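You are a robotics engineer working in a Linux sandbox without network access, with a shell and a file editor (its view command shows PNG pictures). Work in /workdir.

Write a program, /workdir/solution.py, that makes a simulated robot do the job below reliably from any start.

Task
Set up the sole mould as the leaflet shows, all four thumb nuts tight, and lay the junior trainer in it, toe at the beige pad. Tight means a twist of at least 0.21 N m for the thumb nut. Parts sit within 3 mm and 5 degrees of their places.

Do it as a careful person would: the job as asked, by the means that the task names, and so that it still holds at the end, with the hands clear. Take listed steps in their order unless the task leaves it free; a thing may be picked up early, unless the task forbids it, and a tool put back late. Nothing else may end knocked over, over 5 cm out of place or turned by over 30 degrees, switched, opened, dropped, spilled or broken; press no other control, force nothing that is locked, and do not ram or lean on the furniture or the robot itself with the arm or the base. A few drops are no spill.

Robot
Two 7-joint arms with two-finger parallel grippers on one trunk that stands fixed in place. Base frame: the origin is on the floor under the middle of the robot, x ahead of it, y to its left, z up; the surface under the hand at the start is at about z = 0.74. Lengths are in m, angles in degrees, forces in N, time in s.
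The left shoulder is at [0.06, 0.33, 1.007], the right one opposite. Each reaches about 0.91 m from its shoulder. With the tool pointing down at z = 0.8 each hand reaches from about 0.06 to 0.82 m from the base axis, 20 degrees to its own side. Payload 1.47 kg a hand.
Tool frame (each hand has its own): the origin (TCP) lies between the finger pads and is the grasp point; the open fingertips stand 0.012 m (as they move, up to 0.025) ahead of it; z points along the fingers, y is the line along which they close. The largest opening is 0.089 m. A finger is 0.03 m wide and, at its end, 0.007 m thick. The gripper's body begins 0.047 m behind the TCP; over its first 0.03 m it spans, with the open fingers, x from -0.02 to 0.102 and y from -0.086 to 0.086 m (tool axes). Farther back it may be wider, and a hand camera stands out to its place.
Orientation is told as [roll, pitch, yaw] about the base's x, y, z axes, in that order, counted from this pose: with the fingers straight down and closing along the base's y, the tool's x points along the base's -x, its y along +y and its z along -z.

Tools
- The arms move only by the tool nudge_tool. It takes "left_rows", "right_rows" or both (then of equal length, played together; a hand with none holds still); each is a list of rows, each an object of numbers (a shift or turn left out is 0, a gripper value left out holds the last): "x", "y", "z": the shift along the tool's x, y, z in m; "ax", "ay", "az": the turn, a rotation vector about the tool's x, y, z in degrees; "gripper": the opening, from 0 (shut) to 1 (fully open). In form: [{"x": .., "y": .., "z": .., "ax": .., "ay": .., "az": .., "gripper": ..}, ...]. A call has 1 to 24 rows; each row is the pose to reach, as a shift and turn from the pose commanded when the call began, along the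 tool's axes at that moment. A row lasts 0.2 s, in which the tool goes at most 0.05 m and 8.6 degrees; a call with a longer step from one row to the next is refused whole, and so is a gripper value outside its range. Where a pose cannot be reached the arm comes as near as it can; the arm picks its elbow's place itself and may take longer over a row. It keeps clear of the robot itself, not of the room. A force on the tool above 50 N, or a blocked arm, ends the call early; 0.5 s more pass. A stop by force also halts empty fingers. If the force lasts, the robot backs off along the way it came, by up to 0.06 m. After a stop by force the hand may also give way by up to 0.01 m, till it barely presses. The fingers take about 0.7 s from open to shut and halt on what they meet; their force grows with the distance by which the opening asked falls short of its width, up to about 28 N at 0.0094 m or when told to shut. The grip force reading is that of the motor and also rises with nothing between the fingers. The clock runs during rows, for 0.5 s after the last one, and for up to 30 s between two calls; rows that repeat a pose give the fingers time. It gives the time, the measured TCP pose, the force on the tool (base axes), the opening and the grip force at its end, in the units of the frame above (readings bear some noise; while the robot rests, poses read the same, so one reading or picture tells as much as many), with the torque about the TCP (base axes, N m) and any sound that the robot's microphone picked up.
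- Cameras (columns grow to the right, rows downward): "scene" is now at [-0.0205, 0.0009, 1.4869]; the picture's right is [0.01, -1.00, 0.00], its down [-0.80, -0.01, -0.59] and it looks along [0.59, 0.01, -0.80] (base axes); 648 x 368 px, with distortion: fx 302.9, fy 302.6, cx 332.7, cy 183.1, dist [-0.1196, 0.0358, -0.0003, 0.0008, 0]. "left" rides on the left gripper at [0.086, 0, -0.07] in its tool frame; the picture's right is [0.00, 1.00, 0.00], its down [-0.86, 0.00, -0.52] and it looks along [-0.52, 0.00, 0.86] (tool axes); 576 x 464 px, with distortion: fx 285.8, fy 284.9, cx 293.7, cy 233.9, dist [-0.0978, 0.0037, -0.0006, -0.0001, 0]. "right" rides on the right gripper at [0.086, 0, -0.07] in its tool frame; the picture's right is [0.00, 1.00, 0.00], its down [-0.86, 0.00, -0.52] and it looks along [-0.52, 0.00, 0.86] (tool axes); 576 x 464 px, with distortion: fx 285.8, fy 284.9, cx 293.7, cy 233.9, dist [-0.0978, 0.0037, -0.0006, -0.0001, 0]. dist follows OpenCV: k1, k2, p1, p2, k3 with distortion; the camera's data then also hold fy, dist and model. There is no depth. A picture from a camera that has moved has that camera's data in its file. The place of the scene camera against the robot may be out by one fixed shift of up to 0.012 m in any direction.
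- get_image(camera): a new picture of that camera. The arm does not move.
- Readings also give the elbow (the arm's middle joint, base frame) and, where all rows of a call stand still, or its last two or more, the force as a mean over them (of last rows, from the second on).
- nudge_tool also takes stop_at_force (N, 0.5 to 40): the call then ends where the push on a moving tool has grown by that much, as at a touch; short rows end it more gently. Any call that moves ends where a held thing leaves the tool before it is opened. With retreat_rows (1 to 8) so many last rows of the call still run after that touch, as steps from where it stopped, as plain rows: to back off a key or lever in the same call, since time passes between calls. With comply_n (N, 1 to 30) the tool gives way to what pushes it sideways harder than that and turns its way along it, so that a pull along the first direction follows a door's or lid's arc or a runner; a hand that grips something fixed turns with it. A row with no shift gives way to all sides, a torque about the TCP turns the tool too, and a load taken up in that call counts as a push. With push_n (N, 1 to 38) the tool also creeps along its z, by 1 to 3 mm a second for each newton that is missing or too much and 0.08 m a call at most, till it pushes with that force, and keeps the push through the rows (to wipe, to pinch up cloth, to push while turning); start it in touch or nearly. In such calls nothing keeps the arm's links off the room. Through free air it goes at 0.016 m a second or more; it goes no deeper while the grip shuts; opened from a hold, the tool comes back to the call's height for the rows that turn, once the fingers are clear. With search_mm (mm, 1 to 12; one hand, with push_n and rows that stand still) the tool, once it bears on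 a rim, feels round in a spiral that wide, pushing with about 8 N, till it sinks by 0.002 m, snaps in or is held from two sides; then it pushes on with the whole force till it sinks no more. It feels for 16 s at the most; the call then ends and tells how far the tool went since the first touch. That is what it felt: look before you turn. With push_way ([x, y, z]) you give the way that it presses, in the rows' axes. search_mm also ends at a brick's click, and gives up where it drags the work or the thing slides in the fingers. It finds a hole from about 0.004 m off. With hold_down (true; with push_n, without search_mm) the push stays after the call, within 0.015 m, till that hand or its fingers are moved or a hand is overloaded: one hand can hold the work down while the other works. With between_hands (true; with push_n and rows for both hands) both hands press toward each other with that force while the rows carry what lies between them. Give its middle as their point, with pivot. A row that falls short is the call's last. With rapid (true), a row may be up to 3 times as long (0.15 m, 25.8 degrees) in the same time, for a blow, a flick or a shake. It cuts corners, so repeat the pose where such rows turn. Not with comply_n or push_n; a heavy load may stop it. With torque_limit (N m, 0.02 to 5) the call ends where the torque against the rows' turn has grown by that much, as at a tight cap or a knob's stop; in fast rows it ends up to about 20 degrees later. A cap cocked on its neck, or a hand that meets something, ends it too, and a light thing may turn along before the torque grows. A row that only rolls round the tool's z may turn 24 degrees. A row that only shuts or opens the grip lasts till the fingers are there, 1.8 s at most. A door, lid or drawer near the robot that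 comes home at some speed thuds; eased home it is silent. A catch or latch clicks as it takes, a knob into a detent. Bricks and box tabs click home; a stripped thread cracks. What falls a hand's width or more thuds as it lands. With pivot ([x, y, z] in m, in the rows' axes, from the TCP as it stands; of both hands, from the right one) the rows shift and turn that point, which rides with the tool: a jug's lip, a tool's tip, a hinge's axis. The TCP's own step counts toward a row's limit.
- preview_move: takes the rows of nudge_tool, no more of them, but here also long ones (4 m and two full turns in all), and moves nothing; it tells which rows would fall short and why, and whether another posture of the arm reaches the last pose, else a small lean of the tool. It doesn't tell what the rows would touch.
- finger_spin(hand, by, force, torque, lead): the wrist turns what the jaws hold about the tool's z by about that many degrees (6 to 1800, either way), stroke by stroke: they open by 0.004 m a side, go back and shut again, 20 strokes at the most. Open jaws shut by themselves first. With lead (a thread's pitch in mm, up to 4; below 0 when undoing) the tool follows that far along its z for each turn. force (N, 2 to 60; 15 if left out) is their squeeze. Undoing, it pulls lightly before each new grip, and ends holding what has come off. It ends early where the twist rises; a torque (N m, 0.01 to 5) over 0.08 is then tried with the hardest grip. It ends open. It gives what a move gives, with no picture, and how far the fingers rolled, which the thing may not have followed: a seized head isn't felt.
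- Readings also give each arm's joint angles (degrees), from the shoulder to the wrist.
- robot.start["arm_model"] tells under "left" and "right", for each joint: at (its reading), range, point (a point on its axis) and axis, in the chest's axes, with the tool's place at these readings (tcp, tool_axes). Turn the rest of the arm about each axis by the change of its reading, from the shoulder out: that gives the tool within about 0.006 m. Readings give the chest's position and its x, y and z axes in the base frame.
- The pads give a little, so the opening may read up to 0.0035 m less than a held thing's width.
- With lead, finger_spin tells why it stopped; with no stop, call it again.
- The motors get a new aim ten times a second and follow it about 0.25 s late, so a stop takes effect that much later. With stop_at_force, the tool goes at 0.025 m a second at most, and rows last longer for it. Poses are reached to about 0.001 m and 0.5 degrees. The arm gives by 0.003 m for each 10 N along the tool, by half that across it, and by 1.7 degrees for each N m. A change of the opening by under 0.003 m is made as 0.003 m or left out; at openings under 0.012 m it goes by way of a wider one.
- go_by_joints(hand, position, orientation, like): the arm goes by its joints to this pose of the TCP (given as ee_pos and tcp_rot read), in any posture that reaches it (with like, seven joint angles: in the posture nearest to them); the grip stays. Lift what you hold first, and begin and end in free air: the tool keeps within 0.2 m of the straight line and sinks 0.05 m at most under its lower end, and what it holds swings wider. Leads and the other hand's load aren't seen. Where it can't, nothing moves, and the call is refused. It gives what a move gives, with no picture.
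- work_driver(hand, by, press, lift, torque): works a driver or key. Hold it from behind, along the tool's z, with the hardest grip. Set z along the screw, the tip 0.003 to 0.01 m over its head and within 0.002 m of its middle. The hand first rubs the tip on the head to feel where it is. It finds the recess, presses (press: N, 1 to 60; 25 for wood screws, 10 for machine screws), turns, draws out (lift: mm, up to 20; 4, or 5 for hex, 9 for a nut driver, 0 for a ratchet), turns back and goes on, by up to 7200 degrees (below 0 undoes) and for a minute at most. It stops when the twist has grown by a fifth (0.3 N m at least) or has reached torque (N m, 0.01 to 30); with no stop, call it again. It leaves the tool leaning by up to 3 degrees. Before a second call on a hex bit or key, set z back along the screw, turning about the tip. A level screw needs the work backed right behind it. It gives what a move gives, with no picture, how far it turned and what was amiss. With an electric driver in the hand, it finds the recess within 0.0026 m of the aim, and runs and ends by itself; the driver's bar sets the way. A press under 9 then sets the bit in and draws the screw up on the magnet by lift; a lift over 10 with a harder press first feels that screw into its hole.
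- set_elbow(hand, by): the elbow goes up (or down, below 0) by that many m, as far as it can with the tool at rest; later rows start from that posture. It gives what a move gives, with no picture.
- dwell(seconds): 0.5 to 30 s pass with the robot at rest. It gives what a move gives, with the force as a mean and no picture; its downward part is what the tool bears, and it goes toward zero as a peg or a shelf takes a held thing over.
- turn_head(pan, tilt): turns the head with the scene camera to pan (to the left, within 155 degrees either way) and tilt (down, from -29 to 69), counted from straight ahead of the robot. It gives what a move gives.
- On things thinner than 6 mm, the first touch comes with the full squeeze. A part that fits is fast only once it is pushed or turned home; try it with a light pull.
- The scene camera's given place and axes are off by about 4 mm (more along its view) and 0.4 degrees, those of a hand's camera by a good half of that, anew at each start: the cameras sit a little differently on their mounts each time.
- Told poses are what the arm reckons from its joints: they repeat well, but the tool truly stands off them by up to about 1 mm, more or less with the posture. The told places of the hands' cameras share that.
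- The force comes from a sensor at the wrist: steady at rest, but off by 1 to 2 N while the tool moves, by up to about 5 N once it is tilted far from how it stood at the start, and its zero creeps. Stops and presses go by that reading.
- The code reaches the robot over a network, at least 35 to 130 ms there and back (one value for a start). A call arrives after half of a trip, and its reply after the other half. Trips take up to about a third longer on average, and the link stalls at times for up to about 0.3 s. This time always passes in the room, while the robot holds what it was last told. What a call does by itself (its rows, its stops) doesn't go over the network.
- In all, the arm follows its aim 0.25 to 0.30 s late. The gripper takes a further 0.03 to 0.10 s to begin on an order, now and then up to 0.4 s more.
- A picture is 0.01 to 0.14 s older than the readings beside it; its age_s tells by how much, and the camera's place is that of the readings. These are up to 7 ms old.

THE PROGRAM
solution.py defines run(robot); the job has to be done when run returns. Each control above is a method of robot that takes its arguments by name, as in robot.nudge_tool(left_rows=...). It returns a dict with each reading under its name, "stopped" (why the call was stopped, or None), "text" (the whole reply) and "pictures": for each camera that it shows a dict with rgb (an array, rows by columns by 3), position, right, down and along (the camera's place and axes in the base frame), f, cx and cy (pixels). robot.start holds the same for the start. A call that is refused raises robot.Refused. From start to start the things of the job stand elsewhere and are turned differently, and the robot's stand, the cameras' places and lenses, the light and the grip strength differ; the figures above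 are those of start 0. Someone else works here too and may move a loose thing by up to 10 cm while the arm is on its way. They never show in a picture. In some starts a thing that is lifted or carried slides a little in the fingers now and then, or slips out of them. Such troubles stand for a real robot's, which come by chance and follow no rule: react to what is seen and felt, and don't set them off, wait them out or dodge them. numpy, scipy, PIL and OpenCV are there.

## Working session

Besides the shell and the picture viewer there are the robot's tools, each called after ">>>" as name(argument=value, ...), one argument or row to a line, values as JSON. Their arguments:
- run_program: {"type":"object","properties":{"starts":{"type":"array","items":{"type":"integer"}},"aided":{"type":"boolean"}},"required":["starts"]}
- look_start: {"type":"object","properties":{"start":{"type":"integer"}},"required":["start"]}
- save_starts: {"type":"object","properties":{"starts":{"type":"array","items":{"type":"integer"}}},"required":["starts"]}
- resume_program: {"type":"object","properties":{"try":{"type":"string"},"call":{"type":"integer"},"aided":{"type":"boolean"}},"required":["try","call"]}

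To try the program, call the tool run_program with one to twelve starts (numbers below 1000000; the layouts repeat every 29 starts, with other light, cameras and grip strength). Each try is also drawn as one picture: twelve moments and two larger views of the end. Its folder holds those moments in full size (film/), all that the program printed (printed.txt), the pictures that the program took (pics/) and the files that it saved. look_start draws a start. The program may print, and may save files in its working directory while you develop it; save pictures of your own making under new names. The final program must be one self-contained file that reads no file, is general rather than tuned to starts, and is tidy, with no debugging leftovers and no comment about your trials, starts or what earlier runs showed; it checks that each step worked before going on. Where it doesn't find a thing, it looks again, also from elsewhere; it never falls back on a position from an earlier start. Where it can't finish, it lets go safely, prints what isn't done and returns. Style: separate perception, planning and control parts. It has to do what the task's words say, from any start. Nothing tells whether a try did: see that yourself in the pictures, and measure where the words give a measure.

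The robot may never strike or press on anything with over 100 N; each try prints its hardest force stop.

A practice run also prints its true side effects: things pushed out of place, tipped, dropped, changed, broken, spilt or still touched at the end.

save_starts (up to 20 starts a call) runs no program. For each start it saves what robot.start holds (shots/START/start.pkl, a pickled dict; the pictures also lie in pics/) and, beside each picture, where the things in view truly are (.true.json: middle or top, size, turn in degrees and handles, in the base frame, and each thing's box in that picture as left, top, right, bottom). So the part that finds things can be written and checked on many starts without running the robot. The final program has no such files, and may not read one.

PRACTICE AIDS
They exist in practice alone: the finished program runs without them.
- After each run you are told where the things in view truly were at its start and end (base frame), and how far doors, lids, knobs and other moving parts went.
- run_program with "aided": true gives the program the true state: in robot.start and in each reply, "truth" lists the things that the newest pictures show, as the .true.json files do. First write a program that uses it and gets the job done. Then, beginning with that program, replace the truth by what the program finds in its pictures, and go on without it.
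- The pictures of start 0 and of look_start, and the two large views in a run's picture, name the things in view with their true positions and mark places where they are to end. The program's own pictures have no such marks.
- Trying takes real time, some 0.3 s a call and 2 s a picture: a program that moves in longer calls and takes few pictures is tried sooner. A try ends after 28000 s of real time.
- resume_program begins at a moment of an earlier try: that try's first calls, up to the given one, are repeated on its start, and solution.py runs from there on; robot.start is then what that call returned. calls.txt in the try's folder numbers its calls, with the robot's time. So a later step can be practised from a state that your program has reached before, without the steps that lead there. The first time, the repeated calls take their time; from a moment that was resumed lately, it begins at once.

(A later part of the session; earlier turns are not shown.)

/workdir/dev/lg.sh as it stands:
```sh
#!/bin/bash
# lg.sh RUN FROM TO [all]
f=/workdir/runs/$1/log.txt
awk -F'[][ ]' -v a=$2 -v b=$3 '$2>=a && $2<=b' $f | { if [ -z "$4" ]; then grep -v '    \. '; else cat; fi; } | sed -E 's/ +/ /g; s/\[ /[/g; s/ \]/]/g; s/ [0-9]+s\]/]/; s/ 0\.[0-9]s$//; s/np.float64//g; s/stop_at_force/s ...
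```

>>> run_program(
  starts=[139,140,141,142,143,144,167,151,147,149,150,152],
  aided=true,
)

```text
start 139: the program ran to its end; ended at 1257 s after 660 calls; force stops 0; side effects: none; picture: runs/026_start139/film.png
truly, at the start (base frame, m): brown sole pad middle [0.492, -0.238, 0.745], turned -97.0 degrees; wall block middle [0.738, 0.249, 0.752], turned -163.0 degrees; wall block middle [0.722, 0.557, 0.752], turned -114.0 degrees; wall block middle [0.806, 0.336, 0.752], turned -14.0 degrees; wall block middle [0.702, 0.333, 0.752], turned 147.0 degrees; wall block middle [0.581, 0.572, 0.752], turned 44.0 degrees; wall block middle [0.742, 0.413, 0.752], turned -80.0 degrees; slotted cover middle [0.622, -0.101, 0.744], turned -103.0 degrees; slotted cover middle [0.752, -0.044, 0.744], turned -2.0 degrees; yellow side pad middle [0.428, -0.079, 0.765], turned -96.0 degrees; yellow side pad middle [0.434, -0.156, 0.765], turned -88.0 degrees; grey heel pad middle [0.414, 0.254, 0.761], turned 9.0 degrees; beige toe pad middle [0.562, 0.256, 0.761], turned -74.0 degrees; heel clamp plate middle [0.429, 0.513, 0.75], turned 166.0 degrees; toe clamp plate middle [0.601, 0.424, 0.755], turned -88.0 degrees; junior trainer middle [0.481, -0.389, 0.791], turned -111.0 degrees
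truly, at the end (base frame, m): brown sole pad middle [0.554, 0.06, 0.763], turned -90.0 degrees; wall block middle [0.596, -0.021, 0.77], turned -90.0 degrees; wall block middle [0.596, 0.141, 0.77], turned -90.0 degrees; wall block middle [0.513, -0.021, 0.77], turned -89.0 degrees; wall block middle [0.555, -0.021, 0.77], turned 90.0 degrees; wall block middle [0.513, 0.141, 0.77], turned 90.0 degrees; wall block middle [0.555, 0.141, 0.77], turned -90.0 degrees; slotted cover middle [0.554, -0.02, 0.786], turned -90.0 degrees; slotted cover middle [0.554, 0.141, 0.786], turned -90.0 degrees; yellow side pad middle [0.555, 0.114, 0.783], turned -90.0 degrees; yellow side pad middle [0.554, 0.006, 0.783], turned -90.0 degrees; grey heel pad middle [0.434, 0.06, 0.779], turned -90.0 degrees; beige toe pad middle [0.675, 0.06, 0.779], turned -90.0 degrees; heel clamp plate middle [0.433, 0.06, 0.803], turned -90.0 degrees; toe clamp plate middle [0.676, 0.06, 0.803], turned -90.0 degrees; junior trainer middle [0.555, 0.06, 0.819], turned -90.0 degrees
The mould is set up and the trainer lies in it.
t=1256 calls 660 cpu 56 [(227, 'right arm did not get through (stopp')]

start 140: the program ran to its end; ended at 1335 s after 729 calls; force stops 0; side effects: none; picture: runs/026_start140/film.png
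truly, at the start (base frame, m): brown sole pad middle [0.538, -0.225, 0.745], turned -89.0 degrees; wall block middle [0.771, 0.352, 0.752], turned -175.0 degrees; wall block middle [0.722, 0.247, 0.752], turned -180.0 degrees; wall block middle [0.866, 0.33, 0.752], turned -48.0 degrees; wall block middle [0.753, 0.307, 0.752], turned 90.0 degrees; wall block middle [0.809, 0.447, 0.752], turned 115.0 degrees; wall block middle [0.415, 0.354, 0.752], turned 171.0 degrees; slotted cover middle [0.726, -0.085, 0.744], turned 101.0 degrees; slotted cover middle [0.646, -0.152, 0.744], turned -88.0 degrees; yellow side pad middle [0.494, -0.079, 0.765], turned -96.0 degrees; yellow side pad middle [0.476, -0.141, 0.765], turned -75.0 degrees; grey heel pad middle [0.452, 0.231, 0.761], turned -161.0 degrees; beige toe pad middle [0.617, 0.229, 0.761], turned 169.0 degrees; heel clamp plate middle [0.512, 0.516, 0.75], turned -24.0 degrees; toe clamp plate middle [0.703, 0.583, 0.743], turned 148.0 degrees; junior trainer middle [0.557, -0.409, 0.791], turned -58.0 degrees
truly, at the end (base frame, m): brown sole pad middle [0.605, 0.06, 0.763], turned -90.0 degrees; wall block middle [0.564, -0.021, 0.77], turned 90.0 degrees; wall block middle [0.605, 0.141, 0.77], turned 90.0 degrees; wall block middle [0.564, 0.141, 0.77], turned -90.0 degrees; wall block middle [0.647, -0.021, 0.77], turned 90.0 degrees; wall block middle [0.647, 0.141, 0.77], turned 90.0 degrees; wall block middle [0.605, -0.021, 0.77], turned 90.0 degrees; slotted cover middle [0.606, 0.141, 0.786], turned 90.0 degrees; slotted cover middle [0.605, -0.021, 0.786], turned -90.0 degrees; yellow side pad middle [0.605, 0.006, 0.783], turned -90.0 degrees; yellow side pad middle [0.605, 0.114, 0.783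], turned -90.0 degrees; grey heel pad middle [0.484, 0.059, 0.779], turned -90.0 degrees; beige toe pad middle [0.727, 0.06, 0.779], turned -90.0 degrees; heel clamp plate middle [0.484, 0.059, 0.803], turned -90.0 degrees; toe clamp plate middle [0.726, 0.061, 0.803], turned -90.0 degrees; junior trainer middle [0.605, 0.06, 0.819], turned -90.0 degrees
The mould is set up and the trainer lies in it.
t=1335 calls 729 cpu 50 [(709, 'junior trainer has been moved')]

start 141: the program ran to its end; ended at 1388 s after 706 calls; force stops 0; side effects: none; picture: runs/026_start141/film.png
truly, at the start (base frame, m): brown sole pad middle [0.545, -0.19, 0.745], turned -90.0 degrees; wall block middle [0.732, 0.278, 0.752], turned 126.0 degrees; wall block middle [0.801, 0.296, 0.752], turned -122.0 degrees; wall block middle [0.817, 0.471, 0.752], turned -17.0 degrees; wall block middle [0.724, 0.372, 0.752], turned -84.0 degrees; wall block middle [0.777, 0.35, 0.752], turned 142.0 degrees; wall block middle [0.68, 0.57, 0.752], turned -73.0 degrees; slotted cover middle [0.806, -0.068, 0.744], turned 175.0 degrees; slotted cover middle [0.66, -0.112, 0.744], turned -96.0 degrees; yellow side pad middle [0.559, -0.053, 0.765], turned -94.0 degrees; yellow side pad middle [0.484, -0.108, 0.765], turned -85.0 degrees; grey heel pad middle [0.467, 0.308, 0.761], turned -46.0 degrees; beige toe pad middle [0.615, 0.319, 0.761], turned -88.0 degrees; heel clamp plate middle [0.476, 0.587, 0.743], turned 56.0 degrees; toe clamp plate middle [0.687, 0.474, 0.755], turned -90.0 degrees; junior trainer middle [0.6, -0.379, 0.791], turned 174.0 degrees
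truly, at the end (base frame, m): brown sole pad middle [0.605, 0.11, 0.763], turned -90.0 degrees; wall block middle [0.605, 0.029, 0.77], turned 90.0 degrees; wall block middle [0.563, 0.191, 0.77], turned -90.0 degrees; wall block middle [0.563, 0.029, 0.77], turned -90.0 degrees; wall block middle [0.605, 0.191, 0.77], turned -90.0 degrees; wall block middle [0.647, 0.029, 0.77], turned 90.0 degrees; wall block middle [0.646, 0.191, 0.77], turned -90.0 degrees; slotted cover middle [0.606, 0.191, 0.786], turned 90.0 degrees; slotted cover middle [0.605, 0.029, 0.786], turned -90.0 degrees; yellow side pad middle [0.605, 0.057, 0.783], turned -90.0 degrees; yellow side pad middle [0.606, 0.164, 0.783], turned -90.0 degrees; grey heel pad middle [0.484, 0.109, 0.779], turned -90.0 degrees; beige toe pad middle [0.726, 0.11, 0.779], turned -90.0 degrees; heel clamp plate middle [0.483, 0.11, 0.803], turned -90.0 degrees; toe clamp plate middle [0.726, 0.111, 0.803], turned -90.0 degrees; junior trainer middle [0.604, 0.11, 0.819], turned -90.0 degrees
The mould is set up and the trainer lies in it.
t=1388 calls 706 cpu 50 [(371, 'fingers did not close on the thumb n'), (373, 'thumb nut has been moved')]

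start 142: the program ran to its end; ended at 1268 s after 644 calls; force stops 0; side effects: none; picture: runs/026_start142/film.png
truly, at the start (base frame, m): brown sole pad middle [0.509, -0.287, 0.745], turned -88.0 degrees; wall block middle [0.774, 0.063, 0.752], turned 145.0 degrees; wall block middle [0.719, 0.229, 0.752], turned -34.0 degrees; wall block middle [0.712, 0.171, 0.752], turned -166.0 degrees; wall block middle [0.81, 0.327, 0.752], turned -134.0 degrees; wall block middle [0.665, 0.546, 0.752], turned -100.0 degrees; wall block middle [0.666, 0.456, 0.752], turned 15.0 degrees; slotted cover middle [0.672, -0.149, 0.744], turned -96.0 degrees; slotted cover middle [0.642, -0.215, 0.744], turned -91.0 degrees; yellow side pad middle [0.473, -0.133, 0.765], turned -92.0 degrees; yellow side pad middle [0.414, -0.2, 0.765], turned -91.0 degrees; grey heel pad middle [0.443, 0.198, 0.761], turned -14.0 degrees; beige toe pad middle [0.593, 0.19, 0.761], turned -75.0 degrees; heel clamp plate middle [0.425, 0.37, 0.755], turned -69.0 degrees; toe clamp plate middle [0.612, 0.338, 0.757], turned -177.0 degrees; junior trainer middle [0.497, -0.448, 0.791], turned 119.0 degrees
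truly, at the end (base frame, m): brown sole pad middle [0.555, 0.01, 0.763], turned -90.0 degrees; wall block middle [0.513, 0.091, 0.77], turned 90.0 degrees; wall block middle [0.555, -0.071, 0.77], turned -91.0 degrees; wall block middle [0.597, -0.071, 0.77], turned -90.0 degrees; wall block middle [0.597, 0.091, 0.77], turned -90.0 degrees; wall block middle [0.555, 0.091, 0.77], turned -90.0 degrees; wall block middle [0.513, -0.071, 0.77], turned -90.0 degrees; slotted cover middle [0.555, -0.071, 0.786], turned -90.0 degrees; slotted cover middle [0.556, 0.091, 0.786], turned -90.0 degrees; yellow side pad middle [0.555, -0.044, 0.783], turned -90.0 degrees; yellow side pad middle [0.555, 0.064, 0.783], turned -90.0 degrees; grey heel pad middle [0.433, 0.009, 0.779], turned -90.0 degrees; beige toe pad middle [0.676, 0.009, 0.779], turned -90.0 degrees; heel clamp plate middle [0.435, 0.01, 0.803], turned -90.0 degrees; toe clamp plate middle [0.675, 0.01, 0.803], turned -90.0 degrees; junior trainer middle [0.554, 0.009, 0.819], turned -90.0 degrees
The mould is set up and the trainer lies in it.
t=1268 calls 644 cpu 118 [(255, 'e is no room for that grip'), (278, 'toe clamp plate did not come up'), (312, 'toe clamp plate has slipped')]

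start 143: the program ran to its end; ended at 1132 s after 636 calls; force stops 0; side effects: none; picture: runs/026_start143/film.png
truly, at the start (base frame, m): brown sole pad middle [0.484, -0.387, 0.745], turned -91.0 degrees; wall block middle [0.736, 0.105, 0.752], turned 121.0 degrees; wall block middle [0.351, 0.044, 0.752], turned 17.0 degrees; wall block middle [0.779, -0.057, 0.752], turned -171.0 degrees; wall block middle [0.654, 0.39, 0.752], turned 136.0 degrees; wall block middle [0.814, 0.364, 0.752], turned 64.0 degrees; wall block middle [0.384, 0.387, 0.752], turned 74.0 degrees; slotted cover middle [0.769, -0.182, 0.744], turned -3.0 degrees; slotted cover middle [0.613, -0.266, 0.744], turned -113.0 degrees; yellow side pad middle [0.428, -0.253, 0.765], turned 103.0 degrees; yellow side pad middle [0.441, -0.315, 0.765], turned -84.0 degrees; grey heel pad middle [0.461, 0.105, 0.761], turned -1.0 degrees; beige toe pad middle [0.641, 0.115, 0.761], turned -92.0 degrees; heel clamp plate middle [0.438, 0.24, 0.755], turned 4.0 degrees; toe clamp plate middle [0.779, 0.23, 0.743], turned -71.0 degrees; junior trainer middle [0.505, -0.561, 0.791], turned -40.0 degrees
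truly, at the end (base frame, m): brown sole pad middle [0.556, -0.09, 0.763], turned -90.0 degrees; wall block middle [0.555, -0.171, 0.77], turned 90.0 degrees; wall block middle [0.597, -0.171, 0.77], turned -90.0 degrees; wall block middle [0.513, -0.171, 0.77], turned -90.0 degrees; wall block middle [0.555, -0.009, 0.77], turned 90.0 degrees; wall block middle [0.597, -0.009, 0.77], turned 90.0 degrees; wall block middle [0.513, -0.009, 0.77], turned 91.0 degrees; slotted cover middle [0.555, -0.171, 0.786], turned 90.0 degrees; slotted cover middle [0.556, -0.009, 0.786], turned -90.0 degrees; yellow side pad middle [0.556, -0.145, 0.783], turned 90.0 degrees; yellow side pad middle [0.556, -0.037, 0.783], turned -90.0 degrees; grey heel pad middle [0.434, -0.091, 0.779], turned -90.0 degrees; beige toe pad middle [0.677, -0.091, 0.779], turned -90.0 degrees; heel clamp plate middle [0.435, -0.09, 0.803], turned -90.0 degrees; toe clamp plate middle [0.677, -0.09, 0.803], turned -90.0 degrees; junior trainer middle [0.555, -0.091, 0.819], turned -90.0 degrees
The mould is set up and the trainer lies in it.
t=1132 calls 636 cpu 54 [(195, 'fingers did not close on the slotted'), (203, 'fingers did not close on the slotted'), (212, 'fingers did not close on the slotted'), (220, 'fingers did not close on the slotted')]

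start 144: the program ran to its end; ended at 1185 s after 619 calls; force stops 0; side effects: none; picture: runs/026_start144/film.png
truly, at the start (base frame, m): brown sole pad middle [0.514, -0.285, 0.745], turned -84.0 degrees; wall block middle [0.892, 0.228, 0.752], turned 104.0 degrees; wall block middle [0.774, 0.222, 0.752], turned 106.0 degrees; wall block middle [0.653, 0.548, 0.752], turned 121.0 degrees; wall block middle [0.732, 0.405, 0.752], turned -140.0 degrees; wall block middle [0.795, 0.366, 0.752], turned -174.0 degrees; wall block middle [0.75, 0.473, 0.752], turned 119.0 degrees; slotted cover middle [0.614, -0.142, 0.744], turned -89.0 degrees; slotted cover middle [0.622, -0.2, 0.744], turned -95.0 degrees; yellow side pad middle [0.414, -0.158, 0.765], turned -86.0 degrees; yellow side pad middle [0.442, -0.204, 0.765], turned -90.0 degrees; grey heel pad middle [0.433, 0.216, 0.761], turned -92.0 degrees; beige toe pad middle [0.606, 0.213, 0.761], turned -83.0 degrees; heel clamp plate middle [0.411, 0.391, 0.752], turned 78.0 degrees; toe clamp plate middle [0.579, 0.406, 0.755], turned 45.0 degrees; junior trainer middle [0.494, -0.468, 0.791], turned -11.0 degrees
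truly, at the end (base frame, m): brown sole pad middle [0.555, 0.01, 0.763], turned -90.0 degrees; wall block middle [0.512, 0.091, 0.77], turned 90.0 degrees; wall block middle [0.556, -0.071, 0.77], turned 90.0 degrees; wall block middle [0.556, 0.091, 0.77], turned 90.0 degrees; wall block middle [0.597, -0.071, 0.77], turned -90.0 degrees; wall block middle [0.513, -0.071, 0.77], turned 90.0 degrees; wall block middle [0.597, 0.091, 0.77], turned 89.0 degrees; slotted cover middle [0.556, 0.091, 0.786], turned -90.0 degrees; slotted cover middle [0.555, -0.07, 0.786], turned -90.0 degrees; yellow side pad middle [0.555, -0.044, 0.783], turned -90.0 degrees; yellow side pad middle [0.555, 0.064, 0.783], turned -90.0 degrees; grey heel pad middle [0.433, 0.01, 0.779], turned -90.0 degrees; beige toe pad middle [0.676, 0.011, 0.779], turned -90.0 degrees; heel clamp plate middle [0.434, 0.01, 0.803], turned -90.0 degrees; toe clamp plate middle [0.677, 0.011, 0.803], turned -90.0 degrees; junior trainer middle [0.554, 0.01, 0.819], turned -90.0 degrees
The mould is set up and the trainer lies in it.
t=1185 calls 619 cpu 57 []

start 167: the program ran to its end; ended at 1069 s after 623 calls; force stops 0; side effects: none; picture: runs/026_start167/film.png
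truly, at the start (base frame, m): brown sole pad middle [0.495, -0.19, 0.745], turned -90.0 degrees; wall block middle [0.826, 0.47, 0.752], turned -169.0 degrees; wall block middle [0.754, 0.405, 0.752], turned -44.0 degrees; wall block middle [0.736, 0.671, 0.752], turned -73.0 degrees; wall block middle [0.488, 0.621, 0.752], turned 132.0 degrees; wall block middle [0.666, 0.279, 0.752], turned -20.0 degrees; wall block middle [0.669, 0.334, 0.752], turned 45.0 degrees; slotted cover middle [0.67, -0.069, 0.744], turned 112.0 degrees; slotted cover middle [0.833, -0.249, 0.744], turned 127.0 degrees; yellow side pad middle [0.481, -0.057, 0.765], turned -95.0 degrees; yellow side pad middle [0.453, -0.123, 0.765], turned -93.0 degrees; grey heel pad middle [0.417, 0.318, 0.761], turned 15.0 degrees; beige toe pad middle [0.563, 0.312, 0.761], turned -80.0 degrees; heel clamp plate middle [0.408, 0.457, 0.75], turned -176.0 degrees; toe clamp plate middle [0.658, 0.519, 0.743], turned -55.0 degrees; junior trainer middle [0.507, -0.358, 0.791], turned -135.0 degrees
truly, at the end (base frame, m): brown sole pad middle [0.555, 0.11, 0.763], turned -90.0 degrees; wall block middle [0.512, 0.029, 0.77], turned 90.0 degrees; wall block middle [0.556, 0.029, 0.77], turned -90.0 degrees; wall block middle [0.597, 0.191, 0.77], turned -90.0 degrees; wall block middle [0.555, 0.191, 0.77], turned 90.0 degrees; wall block middle [0.598, 0.029, 0.77], turned -90.0 degrees; wall block middle [0.512, 0.191, 0.77], turned 90.0 degrees; slotted cover middle [0.556, 0.029, 0.786], turned 90.0 degrees; slotted cover middle [0.555, 0.191, 0.786], turned 90.0 degrees; yellow side pad middle [0.555, 0.056, 0.783], turned -90.0 degrees; yellow side pad middle [0.556, 0.163, 0.783],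 turned -90.0 degrees; grey heel pad middle [0.435, 0.11, 0.779], turned -91.0 degrees; beige toe pad middle [0.676, 0.11, 0.779], turned -90.0 degrees; heel clamp plate middle [0.433, 0.109, 0.803], turned -90.0 degrees; toe clamp plate middle [0.675, 0.11, 0.803], turned -90.0 degrees; junior trainer middle [0.556, 0.111, 0.819], turned -90.0 degrees
The mould is set up and the trainer lies in it.
t=1069 calls 623 cpu 49 []

start 151: the program ran to its end; ended at 1137 s after 618 calls; force stops 0; side effects: none; picture: runs/026_start151/film.png
truly, at the start (base frame, m): brown sole pad middle [0.495, -0.29, 0.745], turned -90.0 degrees; wall block middle [0.749, 0.178, 0.752], turned 4.0 degrees; wall block middle [0.732, 0.421, 0.752], turned 172.0 degrees; wall block middle [0.702, 0.485, 0.752], turned -46.0 degrees; wall block middle [0.711, 0.324, 0.752], turned -167.0 degrees; wall block middle [0.686, 0.169, 0.752], turned 138.0 degrees; wall block middle [0.687, 0.232, 0.752], turned 19.0 degrees; slotted cover middle [0.686, -0.14, 0.744], turned -87.0 degrees; slotted cover middle [0.69, -0.209, 0.744], turned -93.0 degrees; yellow side pad middle [0.415, -0.153, 0.765], turned -81.0 degrees; yellow side pad middle [0.517, -0.207, 0.765], turned -95.0 degrees; grey heel pad middle [0.414, 0.224, 0.761], turned -100.0 degrees; beige toe pad middle [0.583, 0.218, 0.761], turned -71.0 degrees; heel clamp plate middle [0.432, 0.417, 0.75], turned -18.0 degrees; toe clamp plate middle [0.595, 0.372, 0.755], turned -98.0 degrees; junior trainer middle [0.498, -0.47, 0.791], turned 146.0 degrees
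truly, at the end (base frame, m): brown sole pad middle [0.555, 0.01, 0.763], turned -90.0 degrees; wall block middle [0.513, -0.071, 0.77], turned -90.0 degrees; wall block middle [0.597, 0.091, 0.77], turned 90.0 degrees; wall block middle [0.554, 0.091, 0.77], turned -90.0 degrees; wall block middle [0.597, -0.071, 0.77], turned 90.0 degrees; wall block middle [0.554, -0.071, 0.77], turned 90.0 degrees; wall block middle [0.513, 0.091, 0.77], turned 90.0 degrees; slotted cover middle [0.555, 0.091, 0.786], turned -90.0 degrees; slotted cover middle [0.555, -0.07, 0.786], turned -90.0 degrees; yellow side pad middle [0.556, 0.064, 0.783], turned -90.0 degrees; yellow side pad middle [0.555, -0.044, 0.783], turned -90.0 degrees; grey heel pad middle [0.434, 0.01, 0.779], turned -90.0 degrees; beige toe pad middle [0.677, 0.01, 0.779], turned -90.0 degrees; heel clamp plate middle [0.435, 0.01, 0.803], turned -90.0 degrees; toe clamp plate middle [0.675, 0.01, 0.803], turned -90.0 degrees; junior trainer middle [0.555, 0.01, 0.819], turned -90.0 degrees
The mould is set up and the trainer lies in it.
t=1137 calls 618 cpu 47 []

start 147: the program ran to its end; ended at 1141 s after 636 calls; force stops 0; side effects: none; picture: runs/026_start147/film.png
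truly, at the start (base frame, m): brown sole pad middle [0.474, -0.208, 0.745], turned -100.0 degrees; wall block middle [0.732, 0.274, 0.752], turned -149.0 degrees; wall block middle [0.71, 0.583, 0.752], turned -4.0 degrees; wall block middle [0.771, 0.124, 0.752], turned 27.0 degrees; wall block middle [0.592, 0.585, 0.752], turned -42.0 degrees; wall block middle [0.529, 0.615, 0.752], turned 49.0 degrees; wall block middle [0.754, 0.417, 0.752], turned -101.0 degrees; slotted cover middle [0.627, -0.055, 0.744], turned -96.0 degrees; slotted cover middle [0.628, -0.12, 0.744], turned -91.0 degrees; yellow side pad middle [0.433, -0.042, 0.765], turned -85.0 degrees; yellow side pad middle [0.454, -0.113, 0.765], turned -102.0 degrees; grey heel pad middle [0.417, 0.312, 0.761], turned -77.0 degrees; beige toe pad middle [0.619, 0.286, 0.761], turned 87.0 degrees; heel clamp plate middle [0.41, 0.527, 0.754], turned 103.0 degrees; toe clamp plate middle [0.593, 0.448, 0.755], turned 27.0 degrees; junior trainer middle [0.546, -0.351, 0.791], turned 103.0 degrees
truly, at the end (base frame, m): brown sole pad middle [0.555, 0.11, 0.763], turned -90.0 degrees; wall block middle [0.513, 0.029, 0.77], turned -90.0 degrees; wall block middle [0.555, 0.029, 0.77], turned -90.0 degrees; wall block middle [0.597, 0.029, 0.77], turned 90.0 degrees; wall block middle [0.556, 0.191, 0.77], turned -90.0 degrees; wall block middle [0.512, 0.191, 0.77], turned 90.0 degrees; wall block middle [0.597, 0.191, 0.77], turned -90.0 degrees; slotted cover middle [0.554, 0.191, 0.786], turned -90.0 degrees; slotted cover middle [0.555, 0.029, 0.786], turned -90.0 degrees; yellow side pad middle [0.554, 0.164, 0.783], turned -90.0 degrees; yellow side pad middle [0.555, 0.056, 0.783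], turned -90.0 degrees; grey heel pad middle [0.433, 0.11, 0.779], turned -90.0 degrees; beige toe pad middle [0.676, 0.11, 0.779], turned -90.0 degrees; heel clamp plate middle [0.434, 0.11, 0.803], turned -90.0 degrees; toe clamp plate middle [0.676, 0.11, 0.803], turned -90.0 degrees; junior trainer middle [0.555, 0.111, 0.819], turned -89.0 degrees
The mould is set up and the trainer lies in it.
t=1141 calls 636 cpu 59 [(159, 'slotted cover did not come up'), (246, 'beige toe pad has been moved'), (290, 'left arm did not get through (stoppe')]

start 149: the program ran to its end; ended at 1041 s after 593 calls; force stops 0; side effects: none; picture: runs/026_start149/film.png
truly, at the start (base frame, m): brown sole pad middle [0.5, -0.302, 0.745], turned -83.0 degrees; wall block middle [0.832, 0.45, 0.752], turned 140.0 degrees; wall block middle [0.88, 0.304, 0.752], turned 54.0 degrees; wall block middle [0.596, 0.575, 0.752], turned 119.0 degrees; wall block middle [0.713, 0.212, 0.752], turned 58.0 degrees; wall block middle [0.757, 0.457, 0.752], turned -110.0 degrees; wall block middle [0.744, 0.29, 0.752], turned 143.0 degrees; slotted cover middle [0.668, -0.14, 0.744], turned -92.0 degrees; slotted cover middle [0.645, -0.202, 0.744], turned -92.0 degrees; yellow side pad middle [0.422, -0.134, 0.765], turned -102.0 degrees; yellow side pad middle [0.444, -0.19, 0.765], turned -93.0 degrees; grey heel pad middle [0.405, 0.237, 0.761], turned -161.0 degrees; beige toe pad middle [0.569, 0.219, 0.761], turned -47.0 degrees; heel clamp plate middle [0.393, 0.477, 0.743], turned -163.0 degrees; toe clamp plate middle [0.57, 0.416, 0.755], turned -65.0 degrees; junior trainer middle [0.568, -0.427, 0.791], turned -98.0 degrees
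truly, at the end (base frame, m): brown sole pad middle [0.556, 0.01, 0.763], turned -90.0 degrees; wall block middle [0.513, -0.071, 0.77], turned 90.0 degrees; wall block middle [0.513, 0.091, 0.77], turned -90.0 degrees; wall block middle [0.556, 0.091, 0.77], turned 90.0 degrees; wall block middle [0.597, 0.091, 0.77], turned 90.0 degrees; wall block middle [0.598, -0.072, 0.77], turned -90.0 degrees; wall block middle [0.556, -0.071, 0.77], turned 90.0 degrees; slotted cover middle [0.555, 0.091, 0.786], turned -90.0 degrees; slotted cover middle [0.555, -0.071, 0.786], turned -90.0 degrees; yellow side pad middle [0.556, 0.064, 0.783], turned -90.0 degrees; yellow side pad middle [0.555, -0.045, 0.783], turned -90.0 degrees; grey heel pad middle [0.433, 0.011, 0.779], turned -90.0 degrees; beige toe pad middle [0.676, 0.009, 0.779], turned -90.0 degrees; heel clamp plate middle [0.434, 0.01, 0.803], turned -90.0 degrees; toe clamp plate middle [0.676, 0.011, 0.803], turned -90.0 degrees; junior trainer middle [0.554, 0.01, 0.819], turned -90.0 degrees
The mould is set up and the trainer lies in it.
t=1041 calls 593 cpu 41 []

start 150: the program ran to its end; ended at 1067 s after 588 calls; force stops 0; side effects: none; picture: runs/026_start150/film.png
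truly, at the start (base frame, m): brown sole pad middle [0.519, -0.376, 0.745], turned -91.0 degrees; wall block middle [0.71, 0.083, 0.752], turned 91.0 degrees; wall block middle [0.825, 0.301, 0.752], turned -152.0 degrees; wall block middle [0.622, 0.426, 0.752], turned 66.0 degrees; wall block middle [0.736, 0.457, 0.752], turned -159.0 degrees; wall block middle [0.73, 0.249, 0.752], turned 118.0 degrees; wall block middle [0.698, 0.317, 0.752], turned -80.0 degrees; slotted cover middle [0.62, -0.238, 0.744], turned -96.0 degrees; slotted cover middle [0.64, -0.301, 0.744], turned -89.0 degrees; yellow side pad middle [0.422, -0.262, 0.765], turned -93.0 degrees; yellow side pad middle [0.442, -0.304, 0.765], turned -90.0 degrees; grey heel pad middle [0.426, 0.131, 0.761], turned -29.0 degrees; beige toe pad middle [0.589, 0.113, 0.761], turned -72.0 degrees; heel clamp plate middle [0.424, 0.365, 0.751], turned 134.0 degrees; toe clamp plate middle [0.577, 0.3, 0.755], turned -87.0 degrees; junior trainer middle [0.598, -0.555, 0.791], turned -45.0 degrees
truly, at the end (base frame, m): brown sole pad middle [0.555, -0.09, 0.763], turned -90.0 degrees; wall block middle [0.597, -0.009, 0.77], turned 90.0 degrees; wall block middle [0.513, -0.171, 0.77], turned -90.0 degrees; wall block middle [0.596, -0.171, 0.77], turned 90.0 degrees; wall block middle [0.512, -0.009, 0.77], turned 90.0 degrees; wall block middle [0.555, -0.171, 0.77], turned 90.0 degrees; wall block middle [0.555, -0.009, 0.77], turned -90.0 degrees; slotted cover middle [0.555, -0.009, 0.786], turned -90.0 degrees; slotted cover middle [0.555, -0.171, 0.786], turned -90.0 degrees; yellow side pad middle [0.555, -0.144, 0.783], turned -90.0 degrees; yellow side pad middle [0.555, -0.036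, 0.783], turned -90.0 degrees; grey heel pad middle [0.434, -0.09, 0.779], turned -90.0 degrees; beige toe pad middle [0.676, -0.089, 0.779], turned -90.0 degrees; heel clamp plate middle [0.434, -0.09, 0.803], turned -90.0 degrees; toe clamp plate middle [0.676, -0.089, 0.803], turned -90.0 degrees; junior trainer middle [0.556, -0.09, 0.819], turned -90.0 degrees
The mould is set up and the trainer lies in it.
t=1067 calls 588 cpu 48 []

start 152: the program ran to its end; ended at 1074 s after 613 calls; force stops 0; side effects: none; picture: runs/026_start152/film.png
truly, at the start (base frame, m): brown sole pad middle [0.474, -0.426, 0.745], turned -92.0 degrees; wall block middle [0.772, -0.119, 0.752], turned 123.0 degrees; wall block middle [0.627, 0.436, 0.752], turned -136.0 degrees; wall block middle [0.751, 0.215, 0.752], turned 164.0 degrees; wall block middle [0.74, 0.451, 0.752], turned -118.0 degrees; wall block middle [0.857, 0.234, 0.752], turned 160.0 degrees; wall block middle [0.737, 0.337, 0.752], turned -153.0 degrees; slotted cover middle [0.695, -0.247, 0.744], turned -85.0 degrees; slotted cover middle [0.614, -0.316, 0.744], turned -91.0 degrees; yellow side pad middle [0.429, -0.229, 0.765], turned -88.0 degrees; yellow side pad middle [0.438, -0.3, 0.765], turned -96.0 degrees; grey heel pad middle [0.436, 0.107, 0.761], turned 100.0 degrees; beige toe pad middle [0.576, 0.099, 0.761], turned -88.0 degrees; heel clamp plate middle [0.411, 0.307, 0.755], turned 163.0 degrees; toe clamp plate middle [0.576, 0.274, 0.755], turned -84.0 degrees; junior trainer middle [0.521, -0.559, 0.791], turned -103.0 degrees
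truly, at the end (base frame, m): brown sole pad middle [0.555, -0.09, 0.763], turned -90.0 degrees; wall block middle [0.597, -0.172, 0.77], turned 90.0 degrees; wall block middle [0.598, -0.009, 0.77], turned -90.0 degrees; wall block middle [0.555, -0.171, 0.77], turned 90.0 degrees; wall block middle [0.554, -0.01, 0.77], turned -90.0 degrees; wall block middle [0.513, -0.171, 0.77], turned 90.0 degrees; wall block middle [0.513, -0.01, 0.77], turned 90.0 degrees; slotted cover middle [0.556, -0.171, 0.786], turned -90.0 degrees; slotted cover middle [0.556, -0.009, 0.786], turned -90.0 degrees; yellow side pad middle [0.555, -0.144, 0.783], turned -90.0 degrees; yellow side pad middle [0.556, -0.035, 0.783], turned -90.0 degrees; grey heel pad middle [0.434, -0.089, 0.779], turned -90.0 degrees; beige toe pad middle [0.676, -0.09, 0.779], turned -90.0 degrees; heel clamp plate middle [0.434, -0.09, 0.803], turned -90.0 degrees; toe clamp plate middle [0.675, -0.09, 0.803], turned -90.0 degrees; junior trainer middle [0.555, -0.092, 0.819], turned -90.0 degrees
The mould is set up and the trainer lies in it.
t=1074 calls 613 cpu 53 []
```

```bash
cd /workdir/dev; for r in ../runs/026_*; do echo $(basename $r) $(grep -h -E "REVIEW" $r/log.txt | tr '\n' ' ') "| meets:" $(grep -h "meets" $r/log.txt | awk '{printf "%s%s ", $4, substr($5,1,1)}') "| sounds" $(grep -c SOUND $r/log.txt); done; W=230 ./lg.sh 026_start139 220 245 all;  W=230 ./lg.sh 026_start147 283 305 all
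```

```text
026_start139 [245 419s] REVIEW [] 2.2s [334 562s] REVIEW [] 3.5s | meets: 0.32T 0.32T 0.32T 0.32T 0.32F 0.32T 0.32T 0.32T 0.32T | sounds 0
026_start140 [328 519s] REVIEW [] 2.9s | meets: 0.32T 0.32T 0.32T 0.32F 0.32T 0.32T 0.32T 0.32T 0.32T | sounds 0
026_start141 [319 514s] REVIEW [] 3.1s | meets: 0.32T 0.32F 0.32T 0.32T 0.32F 0.32T 0.32T 0.32F 0.32T 0.32T 0.32F 0.32F 0.32T | sounds 0
026_start142 [296 496s] REVIEW [] 7.3s [337 638s] REVIEW [] 4.3s [360 679s] REVIEW [] 6.5s | meets: 0.32T 0.32T 0.32T 0.32T 0.32T 0.32T 0.32T 0.32T | sounds 0
026_start143 [341 557s] REVIEW [] 2.7s | meets: 0.32F 0.32T 0.32T 0.32F 0.32T 0.32T 0.32T 0.32T 0.32F 0.32T 0.32T | sounds 0
026_start144 [327 563s] REVIEW [] 5.3s | meets: 0.32T 0.32T 0.32T 0.32T 0.32T 0.32T 0.32T 0.32T | sounds 0
026_start147 [178 320s] REVIEW [] 1.1s [306 523s] REVIEW [] 4.2s [346 594s] REVIEW [] 1.8s | meets: 0.32T 0.32T 0.32T 0.32T 0.32F 0.32T 0.32T 0.32T 0.32T | sounds 0
026_start149 [302 480s] REVIEW [] 4.0s | meets: 0.32T 0.32T 0.32T 0.32T 0.32F 0.32T 0.32T 0.32F 0.32T 0.32T | sounds 0
026_start150 [297 474s] REVIEW [] 2.8s | meets: 0.32T 0.32T 0.32T 0.32T 0.32T 0.32F 0.32T 0.32T 0.32T | sounds 0
026_start151 [315 525s] REVIEW [] 4.0s | meets: 0.32T 0.32F 0.32T 0.32T 0.32T 0.32T 0.32F 0.32T 0.32F 0.32T 0.32F 0.32T | sounds 0
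026_start152 [320 515s] REVIEW [] 4.2s | meets: 0.32T 0.32T 0.32T 0.32T 0.32T 0.32T 0.32T 0.32T | sounds 0
026_start167 [330 515s] REVIEW [] 4.0s | meets: 0.32T 0.32T 0.32T 0.32T 0.32F 0.32T 0.32T 0.32T 0.32T | sounds 0
[220] check yellow side pad d [0.18 0.31 0.06] [0.01 0. 0.04] sup 1.00 vs truth [-1.16 0.35 -0.1] -0.2 tilt 0
[221] . r 6 [432.3 -156. 823.2] F [0.2, -0.3, -0.3] T [0.04, 0.04, 0.01] w 0.0326 0.2 j [14 3 11 140 -1 37 24] 
[222] check yellow side pad d [-0.03 -0.15 0.04] [0. -0. -0.01] sup 1.00 vs truth [-1.19 0.2 -0.06] -0.2 tilt 0
[223] . r 1 [433.3 -155.8 823.7] F [0.2, -0.2, -0.2] T [0.04, 0.02, 0.0] w 0.0326 0.1 j [14 3 11 140 -1 37 24] 
[224] . r 6 {'saf': 4.5} [432.9 -155.5 799.6] F [0.2, -0.4, -0.2] T [0.06, 0.03, 0.0] w 0.0326 0.0 j [14 7 10 141 -2 33 25] 
[225] . r 1 [432.7 -155.5 800.5] F [0.5, -0.7, -0.4] T [0.04, -0.02, -0.02] w 0.0173 27.6 j [14 6 11 141 -2 33 24] 
[226] . r 4 [432.3 -156.3 840.3] F [0.0, -0.4, -1.6] T [0.07, 0.0, 0.0] w 0.0173 27.9 j [14 1 11 139 0 40 23] 
[227] . r 10 [519.4 -40.9 866.3] F [-0.2, -0.4, -0.1] T [0.05, -0.03, 0.0] w 0.0 22.6 j [20 20 13 108 -6 52 35] STOP stopped in row 7 (right hand): the held thing left the tool; the commanded pose is now the measured one 
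[227] MISHAP the right arm did not get through (stopped in row 7 (right hand): the held thing left the tool; the commanded pose is now the measured one)
[228] . r 1 [519.2 -40.8 866.1] F [0.3, -0.3, -0.5] T [0.05, 0.03, 0.0] w 0.0 22.6 j [20 20 13 108 -6 52 35] 
[229] . r 1 [519.2 -40.8 866.] F [-0.1, -0.4, -0.3] T [0.07, -0.02, 0.0] w 0.0241 0.1 j [20 20 13 108 -6 52 35] 
[230] . r 4 [519.2 -40.8 911.5] F [0.2, 0.2, -0.3] T [-0.02, 0.02, 0.0] w 0.0241 0.1 j [20 17 13 105 -4 58 34] 
[231] . r 16 [520.6 -58.8 936.9] F [0.7, -0.1, -0.2] T [0.03, 0.08, -0.01] w 0.0887 0.1 j [30 15 2 102 -5 65 122] 
[233] . r 21 [534.8 -31.1 936.8] F [0.4, -0.6, -0.1] T [0.09, 0.05, 0.0] w 0.0887 0.1 j [17 16 16 103 -6 58 4] 
[235] . r 21 [503. -31.6 937.] F [0.4, -0.4, -0.1] T [0.06, 0.05, 0.01] w 0.0887 0.1 j [4 17 32 103 -6 64 -114] 
[236] LOST? yellow side pad yellow side pad [473.51 -101.06 739.72] yaw 91.8 tilt 0.0 sup 100 vs truth [-1.5 0.93 -0.28] -0.2 tilt 0 1.1s
[237] . r 24 [509.8 -496.7 1022.5] F [0.6, -0.5, -0.3] T [0.07, 0.08, 0.0] w 0.0887 0.0 j [-24 1 4 107 0 73 -14] 
[238] . r 5 [510. -560.2 1030.1] F [0.1, 0.1, -0.2] T [-0.01, 0.01, 0.01] w 0.0887 0.0 j [-27 5 0 100 0 74 0] 
[239] . l 24 [534.6 110.8 976.4] F [0.0, -0.3, 0.2] T [0.07, -0.02, 0.0] w 0.0887 0.1 j [16 12 9 101 1 70 -105] 
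[240] . l 5 [538.6 50.6 967.] F [-0.1, -0.2, 0.4] T [0.06, -0.03, 0.0] w 0.0887 0.0 j [18 18 13 94 0 70 -118] 
[242] . l 21 [570.6 51.4 966.4] F [-0.1, 0.1, 0.6] T [0.01, -0.02, 0.0] w 0.0887 0.0 j [30 18 -1 94 0 63 0] 
[244] . l 21 [553.9 78.6 966.5] F [-0.1, -0.3, 0.4] T [0.06, -0.03, -0.01] w 0.0887 0.1 j [44 19 -19 94 2 71 117] 
[245] REVIEW [] 2.2s
[245] PLAN yellow side pad right at [0. 0.] lean 0 skew 0 cost 0.1 open +15 [473.51 -101.06 739.72] yaw 91.8 tilt 0.0 -> [553.92 6.84 757.98] yaw -90.1 tilt 0.0
[283] check toe clamp plate d [0.69 1.68 1.09] [0.52 -0.07 -0.08] sup 0.98 vs truth [-0.15 0.62 -0.41] 0.3 tilt 0
[284] . l 6 [582.5 471.2 793.3] F [-0.1, -0.3, -0.3] T [0.06, 0.04, -0.03] w 0.0684 0.0 j [2 48 -28 79 23 83 -2] 
[285] check toe clamp plate d [0.23 -0.29 0.28] [-0.06 0.05 0.01] sup 0.99 vs truth [0.08 0.34 -0.13] 0.3 tilt 0
[286] . l 1 [583.8 470.1 793.6] F [0.2, -0.2, -0.3] T [0.03, 0.07, -0.03] w 0.0684 0.1 j [2 49 -28 78 23 83 -2] 
[287] . l 4 {'saf': 4.5} [583.3 470.6 777.3] F [0.2, -0.3, -0.3] T [0.05, 0.07, -0.04] w 0.0684 0.1 j [3 50 -29 79 24 82 -3] 
[288] . l 1 [583.7 470.5 778.4] F [-0.1, 0.5, 2.2] T [0.09, 0.13, -0.05] w 0.0533 27.0 j [3 50 -29 79 24 82 -3] 
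[289] . l 4 [583.1 471.7 817.1] F [0.2, -0.4, -4.1] T [0.11, 0.12, -0.05] w 0.0533 26.8 j [3 47 -30 78 23 86 -2] 
[290] . l 13 [553.5 389.1 817.7] F [0.3, -0.1, -0.5] T [0.05, 0.11, -0.02] w 0.0 21.2 j [17 34 -27 97 10 72 -17] STOP stopped in row 8 (left hand): the held thing left the tool; the commanded pose is now the measured one 
[290] MISHAP the left arm did not get through (stopped in row 8 (left hand): the held thing left the tool; the commanded pose is now the measured one)
[291] . l 1 [553.5 388.9 817.2] F [0.2, -0.3, -0.5] T [0.07, 0.1, -0.02] w 0.0 20.6 j [17 34 -26 97 10 72 -17] 
[292] . l 1 [553.5 388.9 817.2] F [0.3, -0.1, -0.6] T [0.06, 0.11, -0.02] w 0.0592 0.0 j [17 34 -26 97 10 72 -17] 
[293] . l 4 [553.1 389.5 862.9] F [0.2, -0.1, -0.7] T [0.05, 0.11, -0.02] w 0.0592 0.1 j [17 30 -27 95 8 78 -16] 
[294] . l 20 [543.4 348.7 937.] F [0.4, 0.1, -0.2] T [0.01, 0.09, 0.01] w 0.0887 0.1 j [8 6 -12 115 5 61 -123] 
[296] . l 21 [569.6 366.4 937.] F [0.6, 0.2, -0.3] T [0.0, 0.09, 0.02] w 0.0887 0.1 j [12 7 -17 115 3 54 -2] 
[298] . l 21 [540.8 379.9 936.8] F [0.5, 0.0, -0.4] T [0.02, 0.1, 0.01] w 0.0887 0.0 j [18 6 -23 115 -1 62 119] 
[299] LOST? toe clamp plate toe clamp plate [568.24 396.58 749.08] yaw 8.1 tilt 9.1 sup 100 vs truth [0.2 0.11 0.04] 0.1 tilt 9 2.9s
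[300] . l 24 [540.9 208.3 955.8] F [0.3, 0.3, -0.4] T [-0.01, 0.06, 0.02] w 0.0887 0.1 j [26 8 -13 109 3 66 -28] 
[301] . l 16 [539.6 99.4 967.3] F [0.3, 0.0, -0.2] T [0.02, 0.07, 0.01] w 0.0887 0.0 j [23 14 1 100 3 69 -121] 
[303] . l 21 [571.8 103.1 966.4] F [0.4, 0.1, -0.4] T [0.0, 0.07, 0.02] w 0.0887 0.0 j [32 14 -9 100 2 62 -2] 
[305] . l 21 [553.2 127.7 966.2] F [0.6, -0.1, -0.4] T [0.04, 0.1, 0.02] w 0.0887 0.1 j [45 15 -24 100 3 69 116] 
```

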